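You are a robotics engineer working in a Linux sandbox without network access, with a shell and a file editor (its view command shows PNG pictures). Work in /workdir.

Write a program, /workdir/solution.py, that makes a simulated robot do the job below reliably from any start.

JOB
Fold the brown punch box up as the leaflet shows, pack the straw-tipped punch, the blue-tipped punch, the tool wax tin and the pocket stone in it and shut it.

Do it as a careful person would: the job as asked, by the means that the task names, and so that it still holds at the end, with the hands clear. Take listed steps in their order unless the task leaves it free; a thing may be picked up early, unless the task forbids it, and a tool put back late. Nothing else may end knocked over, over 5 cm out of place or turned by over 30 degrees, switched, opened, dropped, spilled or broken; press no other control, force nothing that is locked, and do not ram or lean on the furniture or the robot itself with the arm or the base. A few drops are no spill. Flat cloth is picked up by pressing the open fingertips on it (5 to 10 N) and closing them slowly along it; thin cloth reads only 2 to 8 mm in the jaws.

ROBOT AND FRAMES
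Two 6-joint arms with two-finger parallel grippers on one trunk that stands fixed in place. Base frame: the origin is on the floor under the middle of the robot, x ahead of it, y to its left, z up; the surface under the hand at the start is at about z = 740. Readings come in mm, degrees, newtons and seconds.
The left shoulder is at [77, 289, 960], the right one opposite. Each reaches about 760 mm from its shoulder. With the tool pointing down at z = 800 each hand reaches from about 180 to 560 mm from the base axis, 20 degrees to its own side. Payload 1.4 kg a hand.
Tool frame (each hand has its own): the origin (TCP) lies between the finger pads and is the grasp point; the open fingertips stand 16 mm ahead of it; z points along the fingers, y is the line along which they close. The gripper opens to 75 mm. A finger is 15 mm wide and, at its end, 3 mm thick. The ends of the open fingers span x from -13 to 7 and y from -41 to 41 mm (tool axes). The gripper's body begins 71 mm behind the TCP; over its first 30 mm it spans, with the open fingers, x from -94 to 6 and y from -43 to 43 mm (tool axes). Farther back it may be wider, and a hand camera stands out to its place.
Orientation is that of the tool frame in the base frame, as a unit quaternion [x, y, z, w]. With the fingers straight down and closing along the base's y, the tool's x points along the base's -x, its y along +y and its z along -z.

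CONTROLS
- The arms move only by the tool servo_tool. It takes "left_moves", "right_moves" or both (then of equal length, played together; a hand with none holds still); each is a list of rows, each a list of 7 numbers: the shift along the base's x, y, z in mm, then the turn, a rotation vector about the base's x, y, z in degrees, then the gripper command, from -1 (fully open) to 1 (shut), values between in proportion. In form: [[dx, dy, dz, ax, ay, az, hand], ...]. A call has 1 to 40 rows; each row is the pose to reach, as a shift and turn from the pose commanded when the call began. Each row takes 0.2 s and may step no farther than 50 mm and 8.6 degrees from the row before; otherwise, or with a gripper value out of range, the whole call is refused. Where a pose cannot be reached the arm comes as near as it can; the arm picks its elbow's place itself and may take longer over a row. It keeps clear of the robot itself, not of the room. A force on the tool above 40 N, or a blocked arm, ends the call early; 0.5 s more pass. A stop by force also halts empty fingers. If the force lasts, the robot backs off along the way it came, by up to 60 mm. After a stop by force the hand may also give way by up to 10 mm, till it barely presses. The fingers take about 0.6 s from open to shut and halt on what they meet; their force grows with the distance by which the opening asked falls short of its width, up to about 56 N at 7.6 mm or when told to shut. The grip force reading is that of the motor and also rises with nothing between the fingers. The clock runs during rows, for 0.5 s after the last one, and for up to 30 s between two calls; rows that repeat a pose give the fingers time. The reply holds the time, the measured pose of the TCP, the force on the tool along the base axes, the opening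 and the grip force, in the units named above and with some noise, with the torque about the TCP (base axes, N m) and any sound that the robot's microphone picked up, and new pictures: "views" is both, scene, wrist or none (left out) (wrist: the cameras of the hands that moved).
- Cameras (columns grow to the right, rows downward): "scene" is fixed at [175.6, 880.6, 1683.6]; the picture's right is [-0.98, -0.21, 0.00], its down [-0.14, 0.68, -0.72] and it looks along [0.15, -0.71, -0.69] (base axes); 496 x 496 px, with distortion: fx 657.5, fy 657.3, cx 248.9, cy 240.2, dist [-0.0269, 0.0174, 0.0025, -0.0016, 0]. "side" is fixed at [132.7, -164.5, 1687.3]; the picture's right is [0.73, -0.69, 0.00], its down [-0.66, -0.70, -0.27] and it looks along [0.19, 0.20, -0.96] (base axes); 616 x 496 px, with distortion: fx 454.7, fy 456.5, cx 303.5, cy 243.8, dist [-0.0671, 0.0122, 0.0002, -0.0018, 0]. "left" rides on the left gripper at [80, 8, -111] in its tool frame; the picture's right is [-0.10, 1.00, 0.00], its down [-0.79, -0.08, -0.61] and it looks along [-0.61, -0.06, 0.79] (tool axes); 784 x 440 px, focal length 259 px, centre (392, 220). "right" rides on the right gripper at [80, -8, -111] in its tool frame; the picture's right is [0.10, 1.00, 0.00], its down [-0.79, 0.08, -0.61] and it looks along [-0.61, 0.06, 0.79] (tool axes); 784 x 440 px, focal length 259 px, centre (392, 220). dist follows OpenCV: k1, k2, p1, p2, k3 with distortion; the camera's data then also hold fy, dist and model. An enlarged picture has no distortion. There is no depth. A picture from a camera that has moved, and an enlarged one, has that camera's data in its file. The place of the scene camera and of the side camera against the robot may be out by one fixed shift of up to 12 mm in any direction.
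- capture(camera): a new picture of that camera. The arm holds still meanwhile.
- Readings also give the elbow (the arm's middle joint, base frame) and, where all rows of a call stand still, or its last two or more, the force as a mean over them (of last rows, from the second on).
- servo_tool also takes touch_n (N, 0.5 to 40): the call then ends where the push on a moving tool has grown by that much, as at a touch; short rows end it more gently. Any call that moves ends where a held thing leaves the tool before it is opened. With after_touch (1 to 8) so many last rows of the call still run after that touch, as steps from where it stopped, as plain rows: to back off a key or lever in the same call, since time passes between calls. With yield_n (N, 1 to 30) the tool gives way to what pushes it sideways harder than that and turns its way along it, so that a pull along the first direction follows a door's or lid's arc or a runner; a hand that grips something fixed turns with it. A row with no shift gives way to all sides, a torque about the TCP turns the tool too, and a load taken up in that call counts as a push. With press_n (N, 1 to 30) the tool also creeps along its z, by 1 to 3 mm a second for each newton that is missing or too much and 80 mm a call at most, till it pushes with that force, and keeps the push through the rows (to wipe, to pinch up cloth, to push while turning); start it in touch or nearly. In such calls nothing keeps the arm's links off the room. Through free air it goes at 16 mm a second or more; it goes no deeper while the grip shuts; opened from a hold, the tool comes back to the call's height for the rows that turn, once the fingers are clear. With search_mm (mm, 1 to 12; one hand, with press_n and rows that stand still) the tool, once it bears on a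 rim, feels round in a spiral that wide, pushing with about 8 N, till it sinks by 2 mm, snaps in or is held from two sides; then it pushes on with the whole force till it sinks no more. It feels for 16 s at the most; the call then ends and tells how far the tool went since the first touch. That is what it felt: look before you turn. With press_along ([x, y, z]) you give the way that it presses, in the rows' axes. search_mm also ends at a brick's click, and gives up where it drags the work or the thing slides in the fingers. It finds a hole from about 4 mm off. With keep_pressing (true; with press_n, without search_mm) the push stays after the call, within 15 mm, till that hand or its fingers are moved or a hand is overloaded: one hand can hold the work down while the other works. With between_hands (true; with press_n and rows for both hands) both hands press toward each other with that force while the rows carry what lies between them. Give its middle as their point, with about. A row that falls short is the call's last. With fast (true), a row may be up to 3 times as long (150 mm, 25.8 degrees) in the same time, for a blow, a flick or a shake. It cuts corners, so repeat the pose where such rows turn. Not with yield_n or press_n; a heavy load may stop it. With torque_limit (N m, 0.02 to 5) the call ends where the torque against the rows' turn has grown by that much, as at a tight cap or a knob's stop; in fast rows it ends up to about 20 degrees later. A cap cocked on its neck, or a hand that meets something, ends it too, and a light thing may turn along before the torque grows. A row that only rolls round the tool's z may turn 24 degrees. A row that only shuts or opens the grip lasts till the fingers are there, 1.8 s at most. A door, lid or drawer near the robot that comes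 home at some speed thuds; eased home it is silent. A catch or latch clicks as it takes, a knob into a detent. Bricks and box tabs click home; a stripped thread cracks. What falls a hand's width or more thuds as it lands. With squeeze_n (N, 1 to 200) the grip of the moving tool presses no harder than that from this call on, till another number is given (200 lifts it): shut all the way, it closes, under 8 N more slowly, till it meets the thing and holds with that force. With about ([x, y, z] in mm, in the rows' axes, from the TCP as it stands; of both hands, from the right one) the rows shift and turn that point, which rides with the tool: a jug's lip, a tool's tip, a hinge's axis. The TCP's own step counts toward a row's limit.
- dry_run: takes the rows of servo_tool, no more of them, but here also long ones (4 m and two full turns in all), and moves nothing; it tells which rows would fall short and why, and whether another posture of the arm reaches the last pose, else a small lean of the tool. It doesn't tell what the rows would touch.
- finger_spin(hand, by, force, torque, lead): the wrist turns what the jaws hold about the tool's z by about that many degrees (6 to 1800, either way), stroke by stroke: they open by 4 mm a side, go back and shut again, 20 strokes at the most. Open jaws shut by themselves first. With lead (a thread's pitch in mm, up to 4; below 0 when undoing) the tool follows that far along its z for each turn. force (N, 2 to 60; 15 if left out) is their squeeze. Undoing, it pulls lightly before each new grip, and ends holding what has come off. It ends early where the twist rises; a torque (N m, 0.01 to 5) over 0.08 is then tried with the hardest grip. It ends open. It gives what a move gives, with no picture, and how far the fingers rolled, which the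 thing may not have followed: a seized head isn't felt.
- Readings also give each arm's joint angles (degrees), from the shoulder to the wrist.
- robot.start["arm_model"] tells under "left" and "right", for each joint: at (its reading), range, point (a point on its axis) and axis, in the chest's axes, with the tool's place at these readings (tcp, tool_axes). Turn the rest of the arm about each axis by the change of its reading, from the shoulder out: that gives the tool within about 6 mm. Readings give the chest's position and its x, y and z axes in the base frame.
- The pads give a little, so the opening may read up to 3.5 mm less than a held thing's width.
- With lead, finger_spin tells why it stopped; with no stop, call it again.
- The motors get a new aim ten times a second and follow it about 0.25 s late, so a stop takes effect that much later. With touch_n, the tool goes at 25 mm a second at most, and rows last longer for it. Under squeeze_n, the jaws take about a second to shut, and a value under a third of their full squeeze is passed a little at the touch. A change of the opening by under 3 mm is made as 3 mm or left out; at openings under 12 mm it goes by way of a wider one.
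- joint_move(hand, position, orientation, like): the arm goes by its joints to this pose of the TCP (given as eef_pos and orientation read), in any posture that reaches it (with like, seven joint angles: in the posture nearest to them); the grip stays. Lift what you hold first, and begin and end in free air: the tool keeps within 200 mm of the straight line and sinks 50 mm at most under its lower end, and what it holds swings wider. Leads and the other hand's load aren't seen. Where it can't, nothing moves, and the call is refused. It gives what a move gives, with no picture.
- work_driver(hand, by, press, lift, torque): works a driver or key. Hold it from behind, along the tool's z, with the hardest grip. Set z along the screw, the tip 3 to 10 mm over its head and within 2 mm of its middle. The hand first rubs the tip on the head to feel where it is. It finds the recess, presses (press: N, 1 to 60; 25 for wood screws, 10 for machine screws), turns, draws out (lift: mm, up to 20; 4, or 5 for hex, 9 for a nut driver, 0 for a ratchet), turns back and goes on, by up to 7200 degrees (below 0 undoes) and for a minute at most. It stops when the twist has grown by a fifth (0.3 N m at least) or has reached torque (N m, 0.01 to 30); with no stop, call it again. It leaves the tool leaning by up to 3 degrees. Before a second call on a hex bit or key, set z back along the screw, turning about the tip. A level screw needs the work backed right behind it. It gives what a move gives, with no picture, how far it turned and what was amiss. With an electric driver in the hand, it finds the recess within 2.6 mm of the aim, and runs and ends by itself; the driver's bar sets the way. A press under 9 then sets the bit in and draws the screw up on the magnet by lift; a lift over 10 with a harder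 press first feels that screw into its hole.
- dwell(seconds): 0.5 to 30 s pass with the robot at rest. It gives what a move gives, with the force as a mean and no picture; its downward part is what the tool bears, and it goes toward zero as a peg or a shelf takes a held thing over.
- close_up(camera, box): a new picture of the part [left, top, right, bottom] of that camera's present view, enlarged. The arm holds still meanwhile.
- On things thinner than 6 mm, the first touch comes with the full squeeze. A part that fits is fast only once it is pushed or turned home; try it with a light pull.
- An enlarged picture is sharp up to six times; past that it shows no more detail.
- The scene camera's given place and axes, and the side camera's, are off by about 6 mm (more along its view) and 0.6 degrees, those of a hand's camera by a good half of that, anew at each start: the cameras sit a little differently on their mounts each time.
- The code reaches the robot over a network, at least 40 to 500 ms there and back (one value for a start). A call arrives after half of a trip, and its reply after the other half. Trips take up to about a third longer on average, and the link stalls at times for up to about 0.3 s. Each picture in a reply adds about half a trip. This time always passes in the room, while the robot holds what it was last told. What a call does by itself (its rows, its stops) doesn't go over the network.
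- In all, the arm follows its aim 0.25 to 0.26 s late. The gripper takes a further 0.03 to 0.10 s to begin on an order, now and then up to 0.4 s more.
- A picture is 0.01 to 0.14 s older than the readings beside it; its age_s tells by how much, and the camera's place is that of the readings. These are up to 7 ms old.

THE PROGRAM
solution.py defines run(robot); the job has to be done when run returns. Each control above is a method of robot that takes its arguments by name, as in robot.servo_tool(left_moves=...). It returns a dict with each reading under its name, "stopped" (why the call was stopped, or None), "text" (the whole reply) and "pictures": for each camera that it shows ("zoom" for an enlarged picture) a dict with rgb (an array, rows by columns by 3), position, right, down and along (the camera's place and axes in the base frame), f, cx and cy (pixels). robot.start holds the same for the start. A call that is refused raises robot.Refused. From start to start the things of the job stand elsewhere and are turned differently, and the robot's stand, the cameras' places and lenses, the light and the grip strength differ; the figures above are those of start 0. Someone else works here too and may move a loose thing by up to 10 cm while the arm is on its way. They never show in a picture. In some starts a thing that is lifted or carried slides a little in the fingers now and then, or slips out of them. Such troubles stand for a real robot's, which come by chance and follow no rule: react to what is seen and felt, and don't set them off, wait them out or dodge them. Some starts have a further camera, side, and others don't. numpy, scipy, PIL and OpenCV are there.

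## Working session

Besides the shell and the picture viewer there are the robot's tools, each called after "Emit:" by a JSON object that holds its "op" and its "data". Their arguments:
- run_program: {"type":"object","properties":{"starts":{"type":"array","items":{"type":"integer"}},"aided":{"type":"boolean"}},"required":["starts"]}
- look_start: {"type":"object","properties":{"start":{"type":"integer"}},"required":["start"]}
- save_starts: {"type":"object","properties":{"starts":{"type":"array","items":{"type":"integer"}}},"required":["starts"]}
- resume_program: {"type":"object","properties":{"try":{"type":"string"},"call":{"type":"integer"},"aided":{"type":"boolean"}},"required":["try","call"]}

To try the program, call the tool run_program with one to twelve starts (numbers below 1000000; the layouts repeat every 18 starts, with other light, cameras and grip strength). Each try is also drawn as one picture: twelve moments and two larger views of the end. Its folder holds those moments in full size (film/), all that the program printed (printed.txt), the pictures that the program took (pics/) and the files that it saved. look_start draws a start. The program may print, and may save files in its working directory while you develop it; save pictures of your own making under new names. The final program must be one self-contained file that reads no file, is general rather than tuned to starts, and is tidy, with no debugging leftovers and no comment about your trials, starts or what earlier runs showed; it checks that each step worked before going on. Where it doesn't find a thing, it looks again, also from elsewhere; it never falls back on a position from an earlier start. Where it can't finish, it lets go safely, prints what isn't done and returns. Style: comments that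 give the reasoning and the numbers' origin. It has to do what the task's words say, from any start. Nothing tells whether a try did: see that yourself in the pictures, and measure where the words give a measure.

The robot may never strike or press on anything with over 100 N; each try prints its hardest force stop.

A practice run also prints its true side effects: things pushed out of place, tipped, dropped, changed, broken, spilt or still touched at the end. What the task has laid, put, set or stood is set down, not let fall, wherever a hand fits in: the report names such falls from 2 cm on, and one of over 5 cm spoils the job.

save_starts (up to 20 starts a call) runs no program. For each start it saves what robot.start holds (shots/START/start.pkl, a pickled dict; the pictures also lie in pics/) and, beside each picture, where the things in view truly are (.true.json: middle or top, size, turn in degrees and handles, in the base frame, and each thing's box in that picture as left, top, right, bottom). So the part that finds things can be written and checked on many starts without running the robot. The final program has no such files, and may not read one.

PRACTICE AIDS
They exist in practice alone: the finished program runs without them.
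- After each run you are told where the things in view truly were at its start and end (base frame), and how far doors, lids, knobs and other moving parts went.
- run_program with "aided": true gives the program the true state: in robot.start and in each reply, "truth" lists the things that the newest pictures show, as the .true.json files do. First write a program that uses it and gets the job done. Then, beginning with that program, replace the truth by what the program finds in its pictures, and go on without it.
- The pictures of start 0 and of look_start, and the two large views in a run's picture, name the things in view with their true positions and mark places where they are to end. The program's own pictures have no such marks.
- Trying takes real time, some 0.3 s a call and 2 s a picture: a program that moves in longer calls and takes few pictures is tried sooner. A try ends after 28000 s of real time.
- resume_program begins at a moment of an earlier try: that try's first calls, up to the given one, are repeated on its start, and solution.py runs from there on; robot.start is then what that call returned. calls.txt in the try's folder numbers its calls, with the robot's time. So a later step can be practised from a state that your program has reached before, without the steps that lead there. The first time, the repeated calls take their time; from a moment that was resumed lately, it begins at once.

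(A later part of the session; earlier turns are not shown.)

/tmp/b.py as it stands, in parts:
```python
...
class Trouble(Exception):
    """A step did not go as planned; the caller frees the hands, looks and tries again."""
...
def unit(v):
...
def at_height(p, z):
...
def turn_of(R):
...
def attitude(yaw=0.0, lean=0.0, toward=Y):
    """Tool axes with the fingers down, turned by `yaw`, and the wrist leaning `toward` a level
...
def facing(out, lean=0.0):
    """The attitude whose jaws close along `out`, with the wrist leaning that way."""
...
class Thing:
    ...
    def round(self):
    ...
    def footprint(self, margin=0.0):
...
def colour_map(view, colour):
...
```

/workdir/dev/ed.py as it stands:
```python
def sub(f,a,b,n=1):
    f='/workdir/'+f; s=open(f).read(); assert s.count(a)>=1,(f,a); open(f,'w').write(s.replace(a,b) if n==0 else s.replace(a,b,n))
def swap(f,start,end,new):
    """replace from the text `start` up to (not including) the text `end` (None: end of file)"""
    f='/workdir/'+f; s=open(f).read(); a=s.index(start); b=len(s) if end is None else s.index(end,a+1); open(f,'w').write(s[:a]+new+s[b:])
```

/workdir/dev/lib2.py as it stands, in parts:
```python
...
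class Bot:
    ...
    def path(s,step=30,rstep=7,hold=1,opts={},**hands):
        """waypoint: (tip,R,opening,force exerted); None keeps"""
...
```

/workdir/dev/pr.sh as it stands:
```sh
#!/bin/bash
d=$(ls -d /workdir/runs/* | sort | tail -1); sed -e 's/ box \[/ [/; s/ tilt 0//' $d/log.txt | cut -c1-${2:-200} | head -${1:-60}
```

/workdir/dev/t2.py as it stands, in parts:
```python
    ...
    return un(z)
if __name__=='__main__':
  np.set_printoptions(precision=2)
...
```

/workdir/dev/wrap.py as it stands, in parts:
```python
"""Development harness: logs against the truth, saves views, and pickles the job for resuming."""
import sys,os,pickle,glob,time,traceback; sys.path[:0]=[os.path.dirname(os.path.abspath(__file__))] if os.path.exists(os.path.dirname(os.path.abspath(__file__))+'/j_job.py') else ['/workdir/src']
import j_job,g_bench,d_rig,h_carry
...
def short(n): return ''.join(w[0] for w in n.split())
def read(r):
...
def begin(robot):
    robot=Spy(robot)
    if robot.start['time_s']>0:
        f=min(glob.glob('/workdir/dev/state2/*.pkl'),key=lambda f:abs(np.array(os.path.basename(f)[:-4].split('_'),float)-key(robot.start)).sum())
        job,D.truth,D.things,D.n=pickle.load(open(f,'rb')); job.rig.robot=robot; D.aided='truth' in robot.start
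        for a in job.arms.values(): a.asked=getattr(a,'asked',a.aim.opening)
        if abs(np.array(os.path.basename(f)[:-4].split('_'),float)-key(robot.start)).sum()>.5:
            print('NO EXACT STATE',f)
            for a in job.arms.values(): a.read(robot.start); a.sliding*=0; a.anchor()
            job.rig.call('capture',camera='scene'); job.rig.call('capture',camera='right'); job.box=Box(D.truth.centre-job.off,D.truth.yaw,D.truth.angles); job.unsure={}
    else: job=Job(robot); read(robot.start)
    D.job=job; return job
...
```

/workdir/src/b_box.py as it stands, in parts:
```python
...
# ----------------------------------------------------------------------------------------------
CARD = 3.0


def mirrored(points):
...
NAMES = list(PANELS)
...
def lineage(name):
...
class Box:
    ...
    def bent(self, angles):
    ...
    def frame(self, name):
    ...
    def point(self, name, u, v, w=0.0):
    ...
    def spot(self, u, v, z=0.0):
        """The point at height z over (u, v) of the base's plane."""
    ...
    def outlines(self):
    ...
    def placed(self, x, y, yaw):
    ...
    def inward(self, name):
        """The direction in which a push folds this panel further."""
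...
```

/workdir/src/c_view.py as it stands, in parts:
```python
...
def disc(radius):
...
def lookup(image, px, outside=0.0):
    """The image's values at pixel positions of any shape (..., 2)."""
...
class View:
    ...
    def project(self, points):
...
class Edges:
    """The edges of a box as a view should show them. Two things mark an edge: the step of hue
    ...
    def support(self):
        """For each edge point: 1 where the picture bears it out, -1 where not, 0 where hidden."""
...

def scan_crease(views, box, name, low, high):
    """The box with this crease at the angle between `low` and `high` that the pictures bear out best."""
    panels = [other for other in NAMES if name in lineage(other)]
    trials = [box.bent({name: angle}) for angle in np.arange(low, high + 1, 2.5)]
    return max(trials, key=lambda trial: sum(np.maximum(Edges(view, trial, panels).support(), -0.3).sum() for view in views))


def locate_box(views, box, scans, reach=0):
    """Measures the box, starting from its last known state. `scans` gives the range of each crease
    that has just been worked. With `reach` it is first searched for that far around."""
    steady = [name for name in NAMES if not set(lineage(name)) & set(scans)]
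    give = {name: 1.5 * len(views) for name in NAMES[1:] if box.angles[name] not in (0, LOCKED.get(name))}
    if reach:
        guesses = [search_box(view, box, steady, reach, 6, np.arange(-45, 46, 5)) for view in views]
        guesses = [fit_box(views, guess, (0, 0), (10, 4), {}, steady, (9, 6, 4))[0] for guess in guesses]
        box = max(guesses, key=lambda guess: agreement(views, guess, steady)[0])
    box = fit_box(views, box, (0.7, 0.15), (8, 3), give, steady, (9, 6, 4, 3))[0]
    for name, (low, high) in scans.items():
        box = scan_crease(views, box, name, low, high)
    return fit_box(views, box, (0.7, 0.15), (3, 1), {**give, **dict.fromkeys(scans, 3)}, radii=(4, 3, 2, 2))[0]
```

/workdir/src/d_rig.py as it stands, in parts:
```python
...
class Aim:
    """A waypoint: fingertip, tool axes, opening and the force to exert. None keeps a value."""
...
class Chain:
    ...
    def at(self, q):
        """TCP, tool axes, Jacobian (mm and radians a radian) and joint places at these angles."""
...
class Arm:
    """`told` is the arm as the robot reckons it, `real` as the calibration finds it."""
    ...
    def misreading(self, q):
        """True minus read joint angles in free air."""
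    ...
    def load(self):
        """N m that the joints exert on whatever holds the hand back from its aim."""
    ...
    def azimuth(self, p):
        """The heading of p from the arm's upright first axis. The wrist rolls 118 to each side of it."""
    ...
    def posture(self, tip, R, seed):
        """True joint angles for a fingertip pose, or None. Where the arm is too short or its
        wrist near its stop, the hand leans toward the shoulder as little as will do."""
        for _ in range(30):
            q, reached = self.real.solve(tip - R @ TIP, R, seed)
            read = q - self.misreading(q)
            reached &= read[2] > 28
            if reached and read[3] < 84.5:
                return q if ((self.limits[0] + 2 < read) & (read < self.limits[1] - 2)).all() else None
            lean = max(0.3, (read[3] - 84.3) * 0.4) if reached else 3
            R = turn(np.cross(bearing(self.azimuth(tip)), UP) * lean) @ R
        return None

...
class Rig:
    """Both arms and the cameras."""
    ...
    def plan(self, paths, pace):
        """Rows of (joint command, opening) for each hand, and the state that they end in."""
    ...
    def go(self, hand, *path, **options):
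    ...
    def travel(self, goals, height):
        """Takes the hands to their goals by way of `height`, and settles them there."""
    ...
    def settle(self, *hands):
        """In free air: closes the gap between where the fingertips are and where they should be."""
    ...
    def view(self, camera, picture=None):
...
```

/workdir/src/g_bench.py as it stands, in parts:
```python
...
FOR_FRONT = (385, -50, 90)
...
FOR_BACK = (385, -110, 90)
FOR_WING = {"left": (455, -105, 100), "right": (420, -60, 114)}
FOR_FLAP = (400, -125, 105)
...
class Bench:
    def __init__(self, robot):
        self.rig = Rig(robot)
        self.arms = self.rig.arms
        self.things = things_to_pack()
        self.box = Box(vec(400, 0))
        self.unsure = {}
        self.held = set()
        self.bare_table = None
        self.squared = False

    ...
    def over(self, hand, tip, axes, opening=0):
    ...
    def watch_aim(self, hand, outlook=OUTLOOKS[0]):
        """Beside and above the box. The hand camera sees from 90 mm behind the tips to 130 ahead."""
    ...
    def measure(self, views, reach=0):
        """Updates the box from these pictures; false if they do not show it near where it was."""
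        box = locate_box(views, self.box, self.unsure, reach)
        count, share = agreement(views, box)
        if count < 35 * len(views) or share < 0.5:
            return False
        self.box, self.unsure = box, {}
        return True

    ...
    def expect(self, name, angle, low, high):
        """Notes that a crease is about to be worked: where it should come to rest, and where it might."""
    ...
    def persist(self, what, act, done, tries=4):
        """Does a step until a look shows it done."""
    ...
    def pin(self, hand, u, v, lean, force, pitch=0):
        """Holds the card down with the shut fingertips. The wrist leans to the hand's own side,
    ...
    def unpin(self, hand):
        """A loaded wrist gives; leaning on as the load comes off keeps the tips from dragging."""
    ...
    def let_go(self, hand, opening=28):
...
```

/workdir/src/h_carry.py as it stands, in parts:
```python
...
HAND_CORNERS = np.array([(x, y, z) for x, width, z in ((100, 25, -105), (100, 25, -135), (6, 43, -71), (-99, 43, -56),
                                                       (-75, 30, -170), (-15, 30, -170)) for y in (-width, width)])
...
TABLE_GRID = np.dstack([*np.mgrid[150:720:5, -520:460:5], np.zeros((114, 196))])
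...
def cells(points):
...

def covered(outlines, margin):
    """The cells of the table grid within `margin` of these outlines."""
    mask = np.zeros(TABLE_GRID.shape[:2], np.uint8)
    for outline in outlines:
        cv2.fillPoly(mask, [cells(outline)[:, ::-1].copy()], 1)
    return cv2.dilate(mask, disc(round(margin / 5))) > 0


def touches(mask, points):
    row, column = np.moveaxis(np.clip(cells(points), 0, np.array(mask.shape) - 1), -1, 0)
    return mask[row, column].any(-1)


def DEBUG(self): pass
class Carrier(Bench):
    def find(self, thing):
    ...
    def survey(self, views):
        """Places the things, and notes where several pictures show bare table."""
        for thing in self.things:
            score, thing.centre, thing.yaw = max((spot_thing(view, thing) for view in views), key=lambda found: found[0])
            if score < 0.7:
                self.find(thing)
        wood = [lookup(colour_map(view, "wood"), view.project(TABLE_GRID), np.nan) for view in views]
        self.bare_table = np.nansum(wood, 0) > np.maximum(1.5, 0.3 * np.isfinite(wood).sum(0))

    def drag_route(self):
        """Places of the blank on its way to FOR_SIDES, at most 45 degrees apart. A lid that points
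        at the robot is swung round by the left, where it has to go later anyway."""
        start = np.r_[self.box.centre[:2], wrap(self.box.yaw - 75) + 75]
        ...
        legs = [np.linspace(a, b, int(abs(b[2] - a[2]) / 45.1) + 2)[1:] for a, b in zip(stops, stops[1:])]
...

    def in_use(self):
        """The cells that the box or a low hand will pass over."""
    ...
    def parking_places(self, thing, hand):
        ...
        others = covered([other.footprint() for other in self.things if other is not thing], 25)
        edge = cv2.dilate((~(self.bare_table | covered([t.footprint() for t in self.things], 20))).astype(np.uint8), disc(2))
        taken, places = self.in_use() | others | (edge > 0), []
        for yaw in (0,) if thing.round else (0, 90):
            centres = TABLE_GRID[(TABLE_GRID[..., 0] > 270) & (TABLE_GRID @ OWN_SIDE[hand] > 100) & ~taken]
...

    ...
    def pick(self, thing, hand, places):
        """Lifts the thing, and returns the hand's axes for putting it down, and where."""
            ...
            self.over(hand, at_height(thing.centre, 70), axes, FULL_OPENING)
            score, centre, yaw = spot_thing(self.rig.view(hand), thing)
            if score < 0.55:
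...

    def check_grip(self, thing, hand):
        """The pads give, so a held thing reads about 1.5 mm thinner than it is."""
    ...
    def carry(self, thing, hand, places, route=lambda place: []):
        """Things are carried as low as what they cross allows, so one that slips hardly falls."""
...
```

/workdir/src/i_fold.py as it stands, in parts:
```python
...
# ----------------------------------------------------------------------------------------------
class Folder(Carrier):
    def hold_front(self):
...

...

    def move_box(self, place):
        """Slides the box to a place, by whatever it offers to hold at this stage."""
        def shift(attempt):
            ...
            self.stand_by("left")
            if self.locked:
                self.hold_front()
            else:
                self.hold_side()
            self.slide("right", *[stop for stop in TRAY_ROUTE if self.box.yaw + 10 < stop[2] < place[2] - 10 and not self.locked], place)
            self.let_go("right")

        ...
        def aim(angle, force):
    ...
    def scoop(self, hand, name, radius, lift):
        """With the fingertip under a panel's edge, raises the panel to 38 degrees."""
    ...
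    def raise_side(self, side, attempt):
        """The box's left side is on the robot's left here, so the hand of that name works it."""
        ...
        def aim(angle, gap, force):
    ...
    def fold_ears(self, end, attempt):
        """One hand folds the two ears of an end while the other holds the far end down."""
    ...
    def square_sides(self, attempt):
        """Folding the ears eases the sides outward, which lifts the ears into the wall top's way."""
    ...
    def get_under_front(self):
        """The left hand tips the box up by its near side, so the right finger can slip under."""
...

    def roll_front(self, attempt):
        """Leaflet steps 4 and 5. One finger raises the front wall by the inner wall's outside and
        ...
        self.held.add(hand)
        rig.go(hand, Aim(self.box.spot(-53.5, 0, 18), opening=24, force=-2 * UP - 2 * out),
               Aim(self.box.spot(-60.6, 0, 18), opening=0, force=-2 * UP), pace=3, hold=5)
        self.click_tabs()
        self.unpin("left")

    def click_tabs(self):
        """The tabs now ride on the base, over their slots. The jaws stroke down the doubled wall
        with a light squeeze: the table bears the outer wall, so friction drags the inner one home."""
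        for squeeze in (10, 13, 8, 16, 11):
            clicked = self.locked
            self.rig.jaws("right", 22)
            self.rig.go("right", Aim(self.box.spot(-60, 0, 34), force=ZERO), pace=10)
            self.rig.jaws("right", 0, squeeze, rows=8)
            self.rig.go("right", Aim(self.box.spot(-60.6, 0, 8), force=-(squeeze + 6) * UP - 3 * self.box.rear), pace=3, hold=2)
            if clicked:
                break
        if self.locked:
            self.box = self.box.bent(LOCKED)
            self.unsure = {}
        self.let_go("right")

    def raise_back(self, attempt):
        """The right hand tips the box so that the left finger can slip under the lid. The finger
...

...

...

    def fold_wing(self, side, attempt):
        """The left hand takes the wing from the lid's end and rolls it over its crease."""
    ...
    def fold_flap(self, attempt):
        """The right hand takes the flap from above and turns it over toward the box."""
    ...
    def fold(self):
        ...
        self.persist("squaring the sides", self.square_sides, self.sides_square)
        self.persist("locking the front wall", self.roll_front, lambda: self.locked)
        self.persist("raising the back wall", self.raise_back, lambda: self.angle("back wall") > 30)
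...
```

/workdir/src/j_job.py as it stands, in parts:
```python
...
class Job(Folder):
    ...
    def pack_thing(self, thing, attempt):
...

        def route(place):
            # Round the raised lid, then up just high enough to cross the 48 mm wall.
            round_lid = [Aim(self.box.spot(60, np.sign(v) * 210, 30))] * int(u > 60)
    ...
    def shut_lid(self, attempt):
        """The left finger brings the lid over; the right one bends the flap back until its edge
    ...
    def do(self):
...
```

Emit:
{"op": "resume_program", "data": {"try": "071_start10", "call": 298, "aided": true}}

```text
start 10: the program ran to its end; ended at 641 s after 10 calls; force stops 0; side effects: punch box is still touched; punch box front is still touched; punch box inner is still touched; picture: runs/072_start10/film.png
truly, at the start (base frame, mm): brown punch box middle [365.0, -116.0, 741.0], turned -96.0 degrees; straw-tipped punch middle [334.0, 124.0, 749.0], turned -100.0 degrees; brown punch box inside top [367.0, -116.0, 743.0], turned -96.0 degrees; blue-tipped punch middle [551.0, 86.0, 748.0], turned 95.0 degrees; tool wax tin middle [321.0, -326.0, 749.0], turned 160.0 degrees; pocket stone middle [468.0, -298.0, 748.0], turned 130.0 degrees; brown punch box left front ear middle [287.0, -8.0, 741.0], turned to -0.0 degrees (shut 90.0, open 0.0); brown punch box left side middle [376.0, -17.0, 741.0], turned to -0.0 degrees (shut 90.0, open 0.0); brown punch box wall top middle [253.0, -104.0, 741.0], turned to -0.0 degrees (shut 90.0, open 0.0); brown punch box front wall middle [279.0, -106.0, 741.0], turned to -0.0 degrees (shut 90.0, open 0.0); brown punch box inner wall middle [228.0, -101.0, 741.0], turned to 0.0 degrees (shut 90.0, open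 0.0); brown punch box right side middle [355.0, -214.0, 741.0], turned to -0.0 degrees (shut 90.0, open 0.0); brown punch box right front ear middle [266.0, -204.0, 741.0], turned to -0.0 degrees (shut 90.0, open 0.0); brown punch box left back ear middle [462.0, -27.0, 741.0], turned to 0.0 degrees (shut 90.0, open 0.0); brown punch box right back ear middle [440.0, -223.0, 741.0], turned to 0.0 degrees (shut 90.0, open 0.0); brown punch box back wall middle [452.0, -125.0, 741.0], turned to -0.0 degrees (shut 90.0, open 0.0)
truly, at the end (base frame, mm): brown punch box middle [385.0, -49.0, 741.0], turned 0.0 degrees; straw-tipped punch middle [292.0, 248.0, 749.0], turned -90.0 degrees; brown punch box inside top [385.0, -47.0, 743.0], turned 0.0 degrees; blue-tipped punch middle [530.0, 244.0, 748.0], turned 88.0 degrees; tool wax tin middle [321.0, -326.0, 749.0], turned 160.0 degrees; pocket stone middle [512.0, -297.0, 748.0], turned 90.0 degrees; brown punch box inner wall middle [385.0, -106.0, 765.0], turned to 100.0 degrees (shut 90.0, open 0.0); brown punch box front wall middle [385.0, -113.0, 764.0], turned to 89.6 degrees (shut 90.0, open 0.0); brown punch box wall top middle [385.0, -110.0, 787.0], turned to 80.5 degrees (shut 90.0, open 0.0); brown punch box right front ear middle [433.0, -110.0, 764.0], turned to 89.6 degrees (shut 90.0, open 0.0); brown punch box left front ear middle [337.0, -109.0, 764.0], turned to 89.6 degrees (shut 90.0, open 0.0); brown punch box left back ear middle [335.0, 9.0, 764.0], turned to 96.0 degrees (shut 90.0, open 0.0); brown punch box right back ear middle [437.0, 12.0, 764.0], turned to 89.2 degrees (shut 90.0, open 0.0); brown punch box back wall middle [386.0, 38.0, 741.0], turned to 0.2 degrees (shut 90.0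, open 0.0); brown punch box left side middle [309.0, -48.0, 764.0], turned to 90.1 degrees (shut 90.0, open 0.0); brown punch box right side middle [462.0, -49.0, 764.0], turned to 90.1 degrees (shut 90.0, open 0.0)
truly, parts that move: brown punch box left front ear turns from 90 (shut) to 0 (open) degrees: -0 at the start, -0 to 92.3 on the way, 89.6 at the end; brown punch box left side turns from 90 (shut) to 0 (open) degrees: -0 at the start, -0 to 92.1 on the way, 90.1 at the end; brown punch box wall top turns from 90 (shut) to 0 (open) degrees: -0 at the start, -0 to 98.3 on the way, 80.5 at the end; brown punch box front wall turns from 90 (shut) to 0 (open) degrees: -0 at the start, -0.9 to 90.6 on the way, 89.6 at the end; brown punch box inner wall turns from 90 (shut) to 0 (open) degrees: 0 at the start, 0 to 110.9 on the way, 100 at the end; brown punch box right side turns from 90 (shut) to 0 (open) degrees: -0 at the start, -0 to 92 on the way, 90.1 at the end; brown punch box right front ear turns from 90 (shut) to 0 (open) degrees: -0 at the start, -0 to 90.2 on the way, 89.6 at the end; brown punch box left back ear turns from 90 (shut) to 0 (open) degrees: 0 at the start, 0 to 96.1 on the way, 96 at the end
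FINISHED 308
```

```bash
cd /workdir; dev/pr.sh 60 170 | grep -E "MARK| F |!!|NO"
```

```text
    F 300 sq 12: fw 90.0 wt 69.2 iw 110.8 sum 180.0 [385. -49.  90.] tip [-60.8  -5.4  17.7] o 8.9 gf 13.1 F [-0.1  0.2  1. ] clicks 0
    F 302   8: fw 90.0 wt 69.7 iw 110.4 sum 180.1 [385. -49.  90.] tip [-60.9  -5.9  18.3] o 8.9 gf 13.9 F [-0.2  3.3  8. ] clicks 0
    F 304   14: fw 89.8 wt 72.9 iw 107.3 sum 180.2 [385. -49.  90.] tip [-60.5  -6.9  18.3] o 9.2 gf 14.1 F [ 0.3  4.9 11.9] clicks 0
  !! 305 servo_tool ['heard: click, click'] None
    F 306   20: fw 89.6 wt 80.5 iw 100.0 sum 180.5 [385. -49.  90.] tip [-60.5  -7.1  17.8] o 9.2 gf 14.7 F [-0.9  3.2 18.9] clicks 2
    F 308 rest: fw 89.6 wt 80.5 iw 100.0 sum 180.5 [385. -49.  90.] tip [-60.8  -3.5  16.1] o 9.2 gf 14.9 F [-4.6 -2.7 -0.9] clicks 2
```

```bash
cd /workdir && python3 - <<'E'
import sys; sys.path[:0]=['dev']
from ed import *
swap('src/i_fold.py','''        rig.go(hand, Aim(self.box.spot(-53.5, 0, 18), opening=24''','    def raise_back','''        rig.go(hand, Aim(self.box.spot(-53.5, 0, 18), opening=24, force=-2 * UP - 2 * out),
               Aim(self.box.spot(-60.6, 0, 18), opening=0, force=-2 * UP), pace=3, hold=5)
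        self.click_tabs()
        self.unpin("left")

    def click_tabs(self):
        """The full squeeze has brought the tabs over their slots. The jaws now ease off and stroke
        down the doubled wall: the table bears the outer wall, so friction drags the inner one home."""
        rig, arm = self.rig, self.arms["right"]
        for squeeze in (12, 8, 16, 11):
            rig.jaws("right", 0, squeeze, rows=8)
            rig.go("right", Aim(force=-14 * UP + 2 * self.box.rear), Aim(self.box.spot(-60.6, 0, 12), force=-(squeeze + 10) * UP),
                   pace=1, hold=5)
            rig.go("right", Aim(arm.tip, force=ZERO), hold=2)
            if self.locked:
                break
            rig.jaws("right", 22)
            rig.go("right", Aim(self.box.spot(-60.6, 0, 18)), pace=5, hold=2)
            rig.jaws("right", 0, rows=6)
        self.let_go("right")

''')
sub('src/i_fold.py',"Aim(force=-14 * UP + 2 * self.box.rear), Aim(self.box.spot(-60.6, 0, 12), force=-(squeeze + 10) * UP),\n                   pace=1, hold=5)","Aim(force=-14 * UP), Aim(self.box.spot(-60.6, 0, 12), force=-(squeeze + 10) * UP), pace=1, hold=5)")
sub('src/g_bench.py','''        box = locate_box(views, self.box, self.unsure, reach)
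''','''        if self.locked:
            self.box = self.box.bent(LOCKED)
            self.unsure = {name: span for name, span in self.unsure.items() if name not in LOCKED}
        box = locate_box(views, self.box, self.unsure, reach)
''')
E
cat > dev/dry.py <<'E'
"""Offline reach check of all the steps, with every saved calibration."""
import sys,glob,pickle,os,collections; sys.path[:0]=['/workdir/src']
from j_job import *
import d_rig
np.set_printoptions(suppress=True,linewidth=200,precision=0)
def jobs():
    seen={}
    for f in sorted(glob.glob('/workdir/dev/state2/*.pkl'),key=os.path.getmtime):
        j=pickle.load(open(f,'rb'))[0]; seen.setdefault(tuple(j.arms['left'].errors.round(3)),f)
    return list(seen.values())
STAT=collections.defaultdict(lambda:[99,'',0,999,0]); FAIL=collections.Counter()
def where():
    fr=sys._getframe(2); names=[]
    while fr:
        if fr.f_code.co_filename.endswith(('i_fold.py','j_job.py')) : return f'{fr.f_code.co_name}:{fr.f_lineno}'
        fr=fr.f_back
def move(self,paths,pace=30,hold=1):
    w=where()
    try: rows,state=self.plan(paths,max(pace,20))
    except Trouble as t: FAIL[w]+=1; raise
    for h in paths:
        a=self.arms[h]; q=np.array(rows[h])[:,:6]; m=np.minimum(q-a.limits[0],a.limits[1]-q).min(0); m[3]=99; s=STAT[w+' '+h[0]]
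        if m.min()<s[0]: s[0]=m.min(); s[1]=f'J{m.argmin()+1}'
        a.aim,a.planned,a.sliding=state[h]
        R=a.real.at(a.planned)[1]; s[2]=max(s[2],np.linalg.norm(turn_of(R@a.aim.axes.T)))
        for qq in q[::2]:
            tcp,R=a.real.at(qq+a.misreading(qq))[:2]; s[3]=min(s[3],(tcp+HAND_CORNERS@R.T)[:,0].min())
        s[4]=max(s[4],abs(np.diff(q,axis=0)).max() if len(q)>1 else 0)
def patch():
    Rig.move=move; Rig.settle=lambda s,*h:None; Rig.call=lambda s,*a,**k:None
    def jaws(s,h,o,squeeze=200,rows=4): s.arms[h].aim.opening=o; return 5
    Rig.jaws=jaws; Arm.pose=property(lambda a:(a.aim.tip,a.aim.axes)); Arm.force=property(lambda a:ZERO)
    Bench.glance=lambda s,h:None
    def look(s): s.rig.travel({h:s.watch_aim(h) for h in HANDS},s.clearance); s.unsure={}
    Bench.look=look
    def mb(s,place): s.box=s.box.placed(*(np.array(place)+RNG.uniform(-1,1,3)*(12,12,4)))
    Folder.move_box=mb
    _slide=Bench.slide
    def slide(s,h,*p): _slide(s,h,*p[:-1],np.array(p[-1])+RNG.uniform(-1,1,3)*(6,6,2))
    Bench.slide=slide
RNG=np.random.default_rng(0)
def steps(j):
    def lock(): j.rig.clicks=2; j.roll_front(0); j.box=j.box.bent(LOCKED)
    def back(): j.raise_back(0); j.box=j.box.bent({'back wall':RNG.uniform(36,46),'lid':RNG.uniform(2,10)})
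    return [lambda:j.raise_side('right',0),lambda:j.raise_side('left',0),lambda:j.fold_ears('back',0),lambda:j.fold_ears('front',0),lambda:j.square_sides(0),lock,back,lambda:j.fold_wing('left',0),lambda:j.fold_wing('right',0),lambda:j.fold_flap(0),lambda:j.shut_lid(0)]
if __name__=='__main__':
    patch(); F=jobs(); n=0
    for f in F*int(sys.argv[1]):
        j=pickle.load(open(f,'rb'))[0]; j.box=Box(vec(330,0)); j.rig.clicks=0; n+=1
        for s in steps(j):
            try: j.look(); s()
            except Trouble as t: pass
    print(n,dict(FAIL))
    for k,s in STAT.items():
        if s[0]<8 or s[2]>6 or s[3]<190 or s[4]>15: print(k,f'margin {s[0]:.0f} {s[1]} lean {s[2]:.0f} xmin {s[3]:.0f} jump {s[4]:.0f}')
E
export OMP_NUM_THREADS=1; time python3 dev/dry.py 2
```

```text
Traceback (most recent call last):
  File "/workdir/dev/dry.py", line 51, in <module>
    try: j.look(); s()
         ~~~~~~^^
  File "/workdir/dev/dry.py", line 34, in look
    def look(s): s.rig.travel({h:s.watch_aim(h) for h in HANDS},s.clearance); s.unsure={}
                 ~~~~~~~~~~~~^^^^^^^^^^^^^^^^^^^^^^^^^^^^^^^^^^^^^^^^^^^^^^^
  File "/workdir/src/d_rig.py", line 284, in travel
    self.move(paths, pace=35)
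    ~~~~~~~~~^^^^^^^^^^^^^^^^
  File "/workdir/dev/dry.py", line 22, in move
    a=self.arms[h]; q=np.array(rows[h])[:,:6]; m=np.minimum(q-a.limits[0],a.limits[1]-q).min(0); m[3]=99; s=STAT[w+' '+h[0]]
                                                                                                                 ~^~~~
TypeError: unsupported operand type(s) for +: 'NoneType' and 'str'

real	0m0.807s
user	0m0.559s
sys	0m0.121s
```

```bash
cd /workdir && sed -i "s/^        fr=fr.f_back$/&\n    return 'look'/" dev/dry.py; export OMP_NUM_THREADS=1; time python3 dev/dry.py 2
```

```text
26 {'fold_wing:278': 3}
look l margin 33 J3 lean 6 xmin 195 jump 18
look r margin 27 J3 lean 1 xmin 192 jump 24
push_ear:134 l margin 8 J6 lean 3 xmin 131 jump 21
push_ear:136 l margin 8 J6 lean 0 xmin 130 jump 14
push_ear:138 l margin 8 J6 lean 0 xmin 143 jump 7
push_ear:134 r margin 11 J6 lean 0 xmin 141 jump 11
push_ear:136 r margin 11 J6 lean 0 xmin 140 jump 7
push_ear:138 r margin 10 J6 lean 0 xmin 153 jump 8
square_sides:167 r margin 20 J6 lean 9 xmin 160 jump 29
square_sides:169 r margin 22 J6 lean 3 xmin 174 jump 15
square_sides:170 r margin 21 J6 lean 9 xmin 168 jump 13
fold_wing:278 l margin 3 J6 lean 0 xmin 143 jump 12
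fold_wing:280 l margin 4 J6 lean 0 xmin 171 jump 7
fold_flap:294 r margin 29 J3 lean 9 xmin 228 jump 10
fold_flap:298 r margin 19 J5 lean 0 xmin 236 jump 16
real	1m1.108s
user	1m0.957s
sys	0m0.064s
```

```bash
cd /workdir && cat > dev/t15.py <<'E'
from dry import *
patch(); F=jobs()
def path(j,side,place,bw,lid,slant=18):
    j.box=Box().bent({**LOCKED,'back wall':bw,'lid':lid}).placed(*place); name,sign=side+' wing',OWN_SIDE[side][1]; j.look(); a=j.arms['left']
    def aim(angle,back=0):
        box=j.box.bent({name:angle}); R=box.frame(name)[0]; along,outward=R[:,0],R[:,1]*sign
        x,z=arc(-outward,slant,along),-arc(along,slant,outward)
        return Aim(box.point(name,192,sign*99)-back*z,np.c_[x,np.cross(z,x),z])
    lim=a.limits; a.limits=lim*1.5
    try:
        j.over('left',aim(0,55).tip,aim(0).axes); rows,_=j.rig.plan({'left':[aim(0),*map(aim,np.linspace(0,172,10))]},20)
    finally: a.limits=lim
    q=np.array(rows['left'])[:,:6]; C=np.vstack([t+HAND_CORNERS@R.T for t,R,*_ in map(a.real.at,q)])
    return q,np.minimum(q-lim[0],lim[1]-q).min(0),C[C[:,0].argmin()]
j=pickle.load(open(F[-1],'rb'))[0]; print(j.arms['left'].limits)
for side,places in (('left',[(455,-105,100),(455,-105,94),(455,-105,106),(470,-105,100),(455,-80,100),(455,-130,100),(430,-105,100)]),('right',[(420,-60,114)])):
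  for p in places:
    for bw,lid in ((39,5),(45,8)):
        q,m,c=path(j,side,p,bw,lid); print(side,p,bw,lid,'start',q[0],q[4],'end',q[-1],'margin',m,c)
E
cd dev && python3 t15.py
```

```text
[[-148.  -88.    2.  -88.    2. -118.]
 [ 173.  118.  175.   88.  178.  118.]]
left (455, -105, 100) 39 5 start [  45.   -0.  162.  -27.   80. -113.] [  47.   11.  154.  -29.   82. -106.] end [18. 45. 88. 46. 41. 14.] margin [125.  73.  13.  39.  39.   5.] [168. 163. 199.]
left (455, -105, 100) 45 8 start [  50.   -3.  150.   -5.   86. -113.] [  51.    9.  144.   -8.   88. -106.] end [21. 47. 79. 55. 49. 19.] margin [121.  71.  25.  28.  47.   5.] [174. 132. 236.]
left (455, -105, 94) 39 5 start [  34.    1.  160.  -23.   68. -125.] [  39.   11.  154.  -26.   72. -116.] end [17. 53. 74. 60. 41.  4.] margin [131.  65.  15.  27.  39.  -7.] [198. 192. 199.]Traceback (most recent call last):
  File "/workdir/dev/t15.py", line 19, in <module>
    q,m,c=path(j,side,p,bw,lid); print(side,p,bw,lid,'start',q[0],q[4],'end',q[-1],'margin',m,c)
          ~~~~^^^^^^^^^^^^^^^^^
  File "/workdir/dev/t15.py", line 4, in path
    j.box=Box().bent({**LOCKED,'back wall':bw,'lid':lid}).placed(*place); name,sign=side+' wing',OWN_SIDE[side][1]; j.look(); a=j.arms['left']
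                                                                                                                    ~~~~~~^^
  File "/workdir/dev/dry.py", line 35, in look
    def look(s): s.rig.travel({h:s.watch_aim(h) for h in HANDS},s.clearance); s.unsure={}
                 ~~~~~~~~~~~~^^^^^^^^^^^^^^^^^^^^^^^^^^^^^^^^^^^^^^^^^^^^^^^
  File "/workdir/src/d_rig.py", line 284, in travel
    self.move(paths, pace=35)
    ~~~~~~~~~^^^^^^^^^^^^^^^^
  File "/workdir/dev/dry.py", line 20, in move
    try: rows,state=self.plan(paths,max(pace,20))
                    ~~~~~~~~~^^^^^^^^^^^^^^^^^^^^
  File "/workdir/src/d_rig.py", line 253, in plan
    raise Trouble(f"the {hand} hand cannot reach {b.tip.round()}")
a_geom.Trouble: the left hand cannot reach [326.  83. 192.]
```

```bash
cd /workdir && python3 - <<'E'
s=open('dev/t15.py').read()
s=s.replace("    j.box=Box().bent({**LOCKED,'back wall':bw","    j=pickle.load(open(F[-1],'rb'))[0]; j.box=Box().bent({**LOCKED,'back wall':bw")
s=s[:s.index("for side,places")]+'''for p in [(x,y,yaw) for x,y in ((455,-105),(480,-105),(470,-130),(480,-80)) for yaw in (102,107,112)]:
    R=[path(j,'left',p,bw,lid) for bw,lid in ((37,3),(45,8))]; print(p,'margin',np.min([r[1] for r in R],0),*[r[2] for r in R], 'flap corner',Box().bent({'back wall':40,'lid':5}).placed(*p).point('right side',-60,-77))
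'''
open('dev/t15.py','w').write(s)
E
cd dev && python3 t15.py
```

```text
[[-148.  -88.    2.  -88.    2. -118.]
 [ 173.  118.  175.   88.  178.  118.]]
(455, -105, 102) margin [119.  74.   9.  31.  35.   8.] [156. 164. 181.] [166. 122. 236.] flap corner [ 543. -148.    2.]
(455, -105, 107) margin [114.  78.  10.  36.  36.  16.] [134. 137. 181.] [147.  96. 236.] flap corner [ 546. -140.    2.]
(455, -105, 112) margin [108.  82.  13.  40.  38.  24.] [114. 107. 181.] [131.  67. 236.] flap corner [ 549. -132.    2.]
(480, -105, 102) margin [123.  68.  13.  26.  35.   5.] [182. 165. 181.] [191. 122. 236.] flap corner [ 568. -148.    2.]
(480, -105, 107) margin [119.  73.  13.  32.  36.  13.] [159. 137. 181.] [172.  96. 236.] flap corner [ 571. -140.    2.]
(480, -105, 112) margin [113.  77.  16.  37.  38.  20.] [139. 108. 181.] [156.  68. 236.] flap corner [ 574. -132.    2.]
(470, -130, 102) margin [119.  68.  15.  27.  36.   8.] [172. 139. 181.] [181.  97. 236.] flap corner [ 558. -173.    2.]
(470, -130, 107) margin [114.  73.  16.  33.  37.  16.] [150. 112. 181.] [162.  71. 236.] flap corner [ 561. -165.    2.]
(470, -130, 112) margin [109.  77.  20.  37.  39.  24.] [129.  83. 181.] [146.  43. 236.] flap corner [ 564. -157.    2.]
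(480, -80, 102) margin [126.  69.   9.  26.  35.   2.] [182. 190. 181.] [190. 147. 236.] flap corner [ 568. -123.    2.]
(480, -80, 107) margin [121.  75.   9.  32.  36.  10.] [159. 162. 181.] [172. 121. 236.] flap corner [ 571. -115.    2.]
(480, -80, 112) margin [116.  79.  11.  37.  37.  18.] [139. 133. 181.] [156.  93. 236.] flap corner [ 574. -107.    2.]
```

```bash
cd /workdir && python3 - <<'E'
import sys; sys.path[:0]=['dev']
from ed import *
swap('src/d_rig.py','            if reached and read[3] < 84.5:','            lean = max(0.3','''            if reached and read[3] < 84.5:
                beyond = read - np.clip(read, self.limits[0] + 3, self.limits[1] - 3)
                return None if beyond[:5].any() or abs(beyond[5]) > 8 else q - beyond
''')
sub('src/d_rig.py','''wrist near its stop, the hand leans toward the shoulder as little as will do."""''','''wrist near its stop, the hand leans toward the shoulder as little as will do. The roll may
        fall a few degrees short."""''')
sub('src/g_bench.py','"left": (455, -105, 100)','"left": (458, -108, 102)')
swap('src/i_fold.py','    def roll_front','    def click_tabs','''    def roll_front(self):
        """One finger raises the front wall by the inner wall's outside and leads that over the top,
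        while the other finger comes down behind."""
        out = -self.box.rear

        def lead(wall, top, inner, lean, opening, force, gap=3, inward=0):
            box = self.box.bent({"front wall": wall, "wall top": top, "inner wall": inner})
            tip = box.point("inner wall", -145, 0, -gap) + arc(out, -lean) * (opening / 2 + 1.5 * (opening > 0))
            return Aim(tip, facing(out, lean), opening, force * box.inward("inner wall") - inward * out)

        if self.angle("front wall") < 20:
            self.get_under_front()
            self.expect("front wall", 5, 0, 30)
            self.pin("left", 12, 0, 32, 16, 14)
            self.scoop("right", "front wall", 82, 2.6)
        else:
            self.pin("left", 12, 0, 32, 16, 14)
            start = lead(*(self.angle(name) for name in FRONT), 48, 0, 0, gap=25)
            self.over("right", start.tip, start.axes)
        for name, angle in FRONT.items():
            self.expect(name, angle, 0, angle + 10)
        self.rig.go("right", lead(45, 6, 6, 48, 0, 2.6), lead(55, 6, 6, 42, 21, 2.6), lead(65, 6, 6, 38, 42, 2.6),
                    lead(90, 6, 6, 35, 42, 3), pace=6)
        self.rig.go("right", lead(90, 25, 12, 32, 42, 4), lead(90, 50, 12, 28, 42, 4, inward=1),
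                    lead(90, 78, 12, 22, 42, 4, gap=2, inward=2), pace=6, hold=3)

    def lock_front(self, attempt):
        """Leaflet steps 4 and 5. With a finger on each side of the rolled wall, the jaws close it."""
        self.move_box(FOR_FRONT)
        rig, out = self.rig, -self.box.rear

        def astride(u, height, lean, opening, down, inward):
            tip = self.box.spot(u, 0, height) - arc(out, -lean) * opening / 2
            return Aim(tip, facing(out, lean), opening, -down * UP - inward * out)

        if self.angle("wall top") + self.angle("inner wall") < 60:
            self.roll_front()
        else:
            # An earlier attempt has sprung half open again; the outer finger pushes it upright.
            self.pin("left", 12, 0, 32, 16, 14)
            start = astride(-105, 30, 35, 42, 0, 0)
            self.over("right", start.tip + 20 * UP, start.axes, 42)
            rig.go("right", start, astride(-87, 30, 35, 42, 0, 1), astride(-76, 34, 28, 42, 1, 4), astride(-65.5, 36, 20, 42, 3, 5), pace=5)
        for height, lean, opening, down in ((32, 12, 39, 7), (28, 4, 36, 9), (24, 0, 36, 9)):
            rig.go("right", astride(-65.5, height, lean, opening, down, 3), pace=4, hold=3)
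        rig.jaws("right", 36)
        self.held.add("right")
        rig.go("right", Aim(self.box.spot(-53.5, 0, 18), opening=24, force=-2 * UP - 2 * out),
               Aim(self.box.spot(-60.6, 0, 18), opening=0, force=-2 * UP), pace=3, hold=5)
        if not 5 < self.arms["right"].opening < 18:
            raise Trouble("the jaws did not close the doubled wall")
        self.click_tabs()
        self.unpin("left")

''')
sub('src/i_fold.py','self.persist("locking the front wall", self.roll_front','self.persist("locking the front wall", self.lock_front')
sub('src/i_fold.py','class Folder(Carrier):','''# Where the front's creases spring back to if the tabs have not taken.
FRONT = {"front wall": 52, "wall top": 56, "inner wall": 57}


class Folder(Carrier):''')
sub('dev/dry.py','j.roll_front(0)','j.lock_front(0)')
sub('dev/dry.py',"return 5\n","s.arms[h].opening=9; return 5\n")
# two starts for the crease scans
swap('src/c_view.py','def scan_crease','def locate_box','''def scan_creases(views, box, scans):
    """The box with each crease of `scans` at the angle in its range that the pictures bear out
    best. A panel carries those beyond it, so the scan starts both from what is expected and from
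    the low ends."""
    def rating(trial, names):
        panels = [panel for panel in NAMES if set(names) & set(lineage(panel))]
        return sum(np.maximum(Edges(view, trial, panels).support(), -0.3).sum() for view in views)

    results = []
    for trial in (box, box.bent({name: low for name, (low, _) in scans.items()})):
        for name, (low, high) in scans.items():
            trial = max((trial.bent({name: angle}) for angle in np.arange(low, high + 1, 2.5)), key=partial(rating, names=[name]))
        results.append(trial)
    return max(results, key=partial(rating, names=scans))


''')
sub('src/c_view.py','''    for name, (low, high) in scans.items():
        box = scan_crease(views, box, name, low, high)
''','''    box = scan_creases(views, box, scans) if scans else box
''')
# parking with a margin, carrying over rough places
swap('src/h_carry.py','        wood = [lookup(colour_map','    def drag_route','''        wood = [lookup(colour_map(view, "wood"), view.project(TABLE_GRID), np.nan) for view in views]
        bare = np.nansum(wood, 0) > np.maximum(1.5, 0.3 * np.isfinite(wood).sum(0))
        self.off_table = ~(bare | covered([thing.footprint() for thing in self.things], 20))

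''')
sub('src/h_carry.py','and notes where several pictures show bare table','and notes where the pictures show something else than table')
sub('src/g_bench.py','self.bare_table = None','self.off_table = None')
swap('src/h_carry.py','def covered(','def touches','''def widened(mask, margin):
    return cv2.dilate(mask.astype(np.uint8), disc(round(margin / 5))) > 0


def covered(outlines, margin):
    """The cells of the table grid within `margin` of these outlines."""
    mask = np.zeros(TABLE_GRID.shape[:2], np.uint8)
    for outline in outlines:
        cv2.fillPoly(mask, [cells(outline)[:, ::-1].copy()], 1)
    return widened(mask, margin)


''')
swap('src/h_carry.py','        edge = cv2.dilate','        for yaw in (0,) if','''        taken, places = widened(self.in_use(), 15) | others | widened(self.off_table, 20), []
''')
sub('src/h_carry.py','def DEBUG(self): pass\n','')
sub('src/h_carry.py','            DEBUG(self)\n','')
E
sed -n '/def carry/,/def clear_bench/p' src/h_carry.py; cat dev/t11.py
```

```text
    def carry(self, thing, hand, places, route=lambda place: []):
        """Things are carried as low as what they cross allows, so one that slips hardly falls."""
        arm = self.arms[hand]
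        axes, place = self.pick(thing, hand, places)
        lift, way = at_height(thing.centre, 30), route(place)
        height = way[-1].tip[2] if way else 30
        self.rig.go(hand, Aim(lift), pace=15)
        self.check_grip(thing, hand)
        turning = way[-2].tip if way else at_height(place, height)
        start = way[-3].tip if len(way) > 2 else lift
        halfway = attitude(arm.azimuth((start + turning) / 2))
        wide = np.linalg.norm(turn_of(axes @ arm.aim.axes.T)) > 110
        self.rig.go(hand, *way[:-2], *[Aim((start + turning) / 2, halfway)] * int(wide), Aim(turning, axes), *way[-1:],
                    Aim(at_height(place, height)), pace=25)
        self.rig.settle(hand)
        self.check_grip(thing, hand)
        self.rig.go(hand, Aim(place + 12 * UP), pace=15)
        self.rig.go(hand, Aim(place + (GRIP_HEIGHT - 1) * UP), pace=6, hold=2)
        self.let_go(hand, thing.width + 9)

    def clear_bench(self):
from t1 import *
from j_job import *
import flat
class FR:
    def __init__(s,st): s.start=st
for s in range(18):
    S=pickle.load(open(f'shots/{s}/start.pkl','rb')); T=truth(s); job=Job(FR(S)); R,t=flat.boxpose(T); job.box=Box(t,heading(R[:,0])); TT={t['name']:t for t in T}
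    for th in job.things: th.centre=np.array(TT[th.name]['centre'])-TABLE_TOP; th.yaw=TT[th.name]['yaw']
    job.bare_table=(TABLE_GRID[...,0]>260)&(TABLE_GRID[...,1]>-375)&(TABLE_GRID[...,1]<(305 if s==5 else 350))&(TABLE_GRID[...,0]<(607 if s==6 else 640))
    o=f'{s} legs {len(job.drag_route())-1}'; t0=time.time()
    for th in sorted(job.things,key=lambda t:-t.centre[0]):
        hand='left' if th.centre[1]>0 else 'right'
        if not touches(job.in_use(),th.footprint()): o+=f' | {th.name[:3]} stays'
        else:
          try:
            a,e,p=job.choose_grasp(th,hand,job.parking_places(th,hand)); o+=f' | {th.name[:3]} {np.degrees(np.arccos(-a[2,2])):.0f} {p[0]:.0f},{p[1]:.0f},{heading(e[:,1])-90:.0f}'; th.centre=p; th.yaw=heading(e[:,1])-90
          except Trouble as e: o+=f' | {th.name[:3]} NO {len(job.parking_places(th,hand))}'
    job.box=Box().placed(*FOR_PACKING); o+=' ||'
    for th in job.things:
        try: a,e,p=job.choose_grasp(th,'left' if th.centre[1]>0 else 'right',[(job.box.spot(*th.berth,3),job.box.yaw+90)]); o+=f' {np.degrees(np.arccos(-a[2,2])):.0f},{wrap(heading(e[:,1])-90):.0f}'
        except Trouble: o+=' NO'
    print(o,round(time.time()-t0,1))
```

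```bash
cd /workdir && python3 - <<'E'
import sys; sys.path[:0]=['dev']
from ed import *
swap('src/h_carry.py','    def carry(','        self.rig.settle(hand)\n        self.check_grip','''    def carry(self, thing, hand, places, via=(), wall=0):
        """Carries the thing by way of the points `via`, and from the last one on over a `wall`.
        It goes as low as what it crosses allows, so that one that slips hardly falls."""
        arm = self.arms[hand]
        axes, place = self.pick(thing, hand, places)
        stops = np.array([thing.centre, *(via or [place])])
        swept = covered([stops[i:i + 2] for i in range(len(stops) - 1)], thing.length / 2 + 10)
        stops[:, 2] = 52 if (swept & self.off_table).any() else 30
        self.rig.go(hand, Aim(stops[0]), pace=15)
        self.check_grip(thing, hand)
        path, height = [Aim(stop) for stop in stops[:-1]], max(stops[0, 2], wall + 16)
        if np.linalg.norm(turn_of(axes @ arm.aim.axes.T)) > 110:
            middle = stops[-2:].mean(0)
            path.append(Aim(middle, attitude(arm.azimuth(middle))))
        self.rig.go(hand, *path, Aim(stops[-1], axes), Aim(at_height(stops[-1], height)), Aim(at_height(place, height)), pace=25)
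''')
swap('src/j_job.py','''
        def route(place):''','        score, centre, yaw = spot','''        # Round the raised lid, and up only just before the wall.
        middle, via = self.box.spot(0, 0), [self.box.spot(60, np.sign(v) * 210)] * int(u > 60)
        outside = at_height([thing.centre, *via][-1], 0) - middle
        via.append(middle + unit(outside) * min(165, np.linalg.norm(outside)))
        self.carry(thing, hand, [(self.box.spot(*thing.berth, CARD), self.box.yaw + 90)], via, WALL)
''')
sub('src/b_box.py','CARD = 3.0\n','CARD = 3.0\nWALL = 48.0\n')
s=open('dev/t11.py').read().replace("job.bare_table=(","job.off_table=~((").replace("else 640))","else 640)))"); open('dev/t11.py','w').write(s)
E
export OMP_NUM_THREADS=1; python3 dev/t11.py 2>&1 | tail -20 || true; python3 dev/dry.py 1
```

```text
0 legs 1 | too 0 540,-220,-90 | str 0 540,265,90 | blu 0 590,255,-90 | poc 0 525,-300,-270 || 0,-60 0,-60 0,-60 0,120 0.4
1 legs 7 | blu 0 525,265,-90 | poc 0 525,-260,90 | too 0 320,-330,0 | str 0 575,265,90 || 0,-60 0,-60 0,-60 0,-60 0.5
2 legs 1 | blu 35 525,265,-270 | poc stays | str 0 575,235,-270 | too 0 320,-320,90 || 0,-60 0,-60 0,-60 0,120 0.5
3 legs 1 | str 0 540,265,90 | poc 0 525,-230,-270 | blu 0 590,260,-90 | too 0 320,-320,30 || 0,-60 0,-60 0,-60 0,-60 0.3
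4 legs 1 | poc 0 525,-260,-90 | str 0 540,265,-90 | too 0 320,-320,-90 | blu 24 590,255,-270 || 0,-60 0,-60 0,-60 0,-60 0.4
5 legs 5 | blu 12 560,235,90 | too stays | poc NO 0 | str NO 0 || 0,-60 0,-60 0,-60 0,-60 0.7
6 legs 1 | too 0 540,-230,60 | str 0 540,265,-90 | poc 0 525,-310,-90 | blu NO 0 || 0,-60 28,-63 0,-60 0,120 0.5
7 legs 1 | poc stays | str stays | too 0 540,-220,60 | blu 12 565,310,0 || 0,-60 12,-60 0,-60 35,-60 0.7
8 legs 6 | poc 0 525,-245,-270 | too 0 320,-320,90 | str stays | blu 12 600,275,-90 || 0,-60 12,-60 0,-60 0,-60 0.9
9 legs 6 | str 0 545,265,-270 | poc 0 525,-245,-90 | blu 0 595,260,-270 | too 0 320,-320,90 || 0,-60 0,-60 0,-60 0,-60 0.7
10 legs 1 | blu 24 525,265,-90 | poc 0 525,-310,-90 | str 0 575,235,-90 | too stays || 0,-60 0,-60 0,-60 0,120 0.5
11 legs 1 | poc 24 545,-210,0 | too 0 540,-300,90 | str 0 540,265,-90 | blu 0 590,275,90 || 0,-60 0,-60 0,-60 12,-60 0.6
12 legs 1 | too stays | blu 0 525,265,90 | poc 0 525,-310,-90 | str 0 575,265,-270 || 0,-60 0,-60 0,-60 0,120 0.4
13 legs 1 | poc 0 525,-235,90 | str 0 540,265,-90 | too 0 320,-320,90 | blu 0 590,275,-270 || 0,-60 0,-60 0,-60 0,-60 0.4
14 legs 1 | blu 0 525,275,90 | poc 0 525,-230,90 | too 0 320,-330,0 | str stays || 0,-60 0,-60 0,-60 0,-60 0.3
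15 legs 1 | poc 24 525,-230,-90 | str 0 540,265,-90 | blu 0 590,275,-90 | too stays || 0,-60 0,-60 0,120 0,-60 0.4
16 legs 1 | poc 0 525,-230,-90 | str NO 0 | blu stays | too 0 320,-320,90 || 0,-60 0,-60 0,-60 0,-60 0.3
17 legs 6 | blu 0 525,275,-270 | poc 0 525,-245,90 | too 0 320,-320,90 | str 0 575,265,90 || 0,-60 0,-60 0,-60 0,-60 0.8
13 {}
look l margin 33 J3 lean 6 xmin 198 jump 18
look r margin 28 J3 lean 1 xmin 192 jump 24
push_ear:138 l margin 8 J6 lean 3 xmin 135 jump 18
push_ear:140 l margin 8 J6 lean 0 xmin 135 jump 13
push_ear:142 l margin 8 J6 lean 0 xmin 148 jump 7
push_ear:138 r margin 11 J6 lean 0 xmin 141 jump 11
push_ear:140 r margin 11 J6 lean 0 xmin 140 jump 7
push_ear:142 r margin 10 J6 lean 0 xmin 153 jump 8
square_sides:171 r margin 22 J6 lean 9 xmin 160 jump 26
square_sides:173 r margin 24 J6 lean 3 xmin 174 jump 15
square_sides:174 r margin 23 J6 lean 9 xmin 168 jump 13
fold_wing:303 l margin 4 J6 lean 0 xmin 139 jump 11
fold_wing:305 l margin 5 J6 lean 0 xmin 166 jump 6
fold_flap:319 r margin 29 J3 lean 8 xmin 228 jump 9
```

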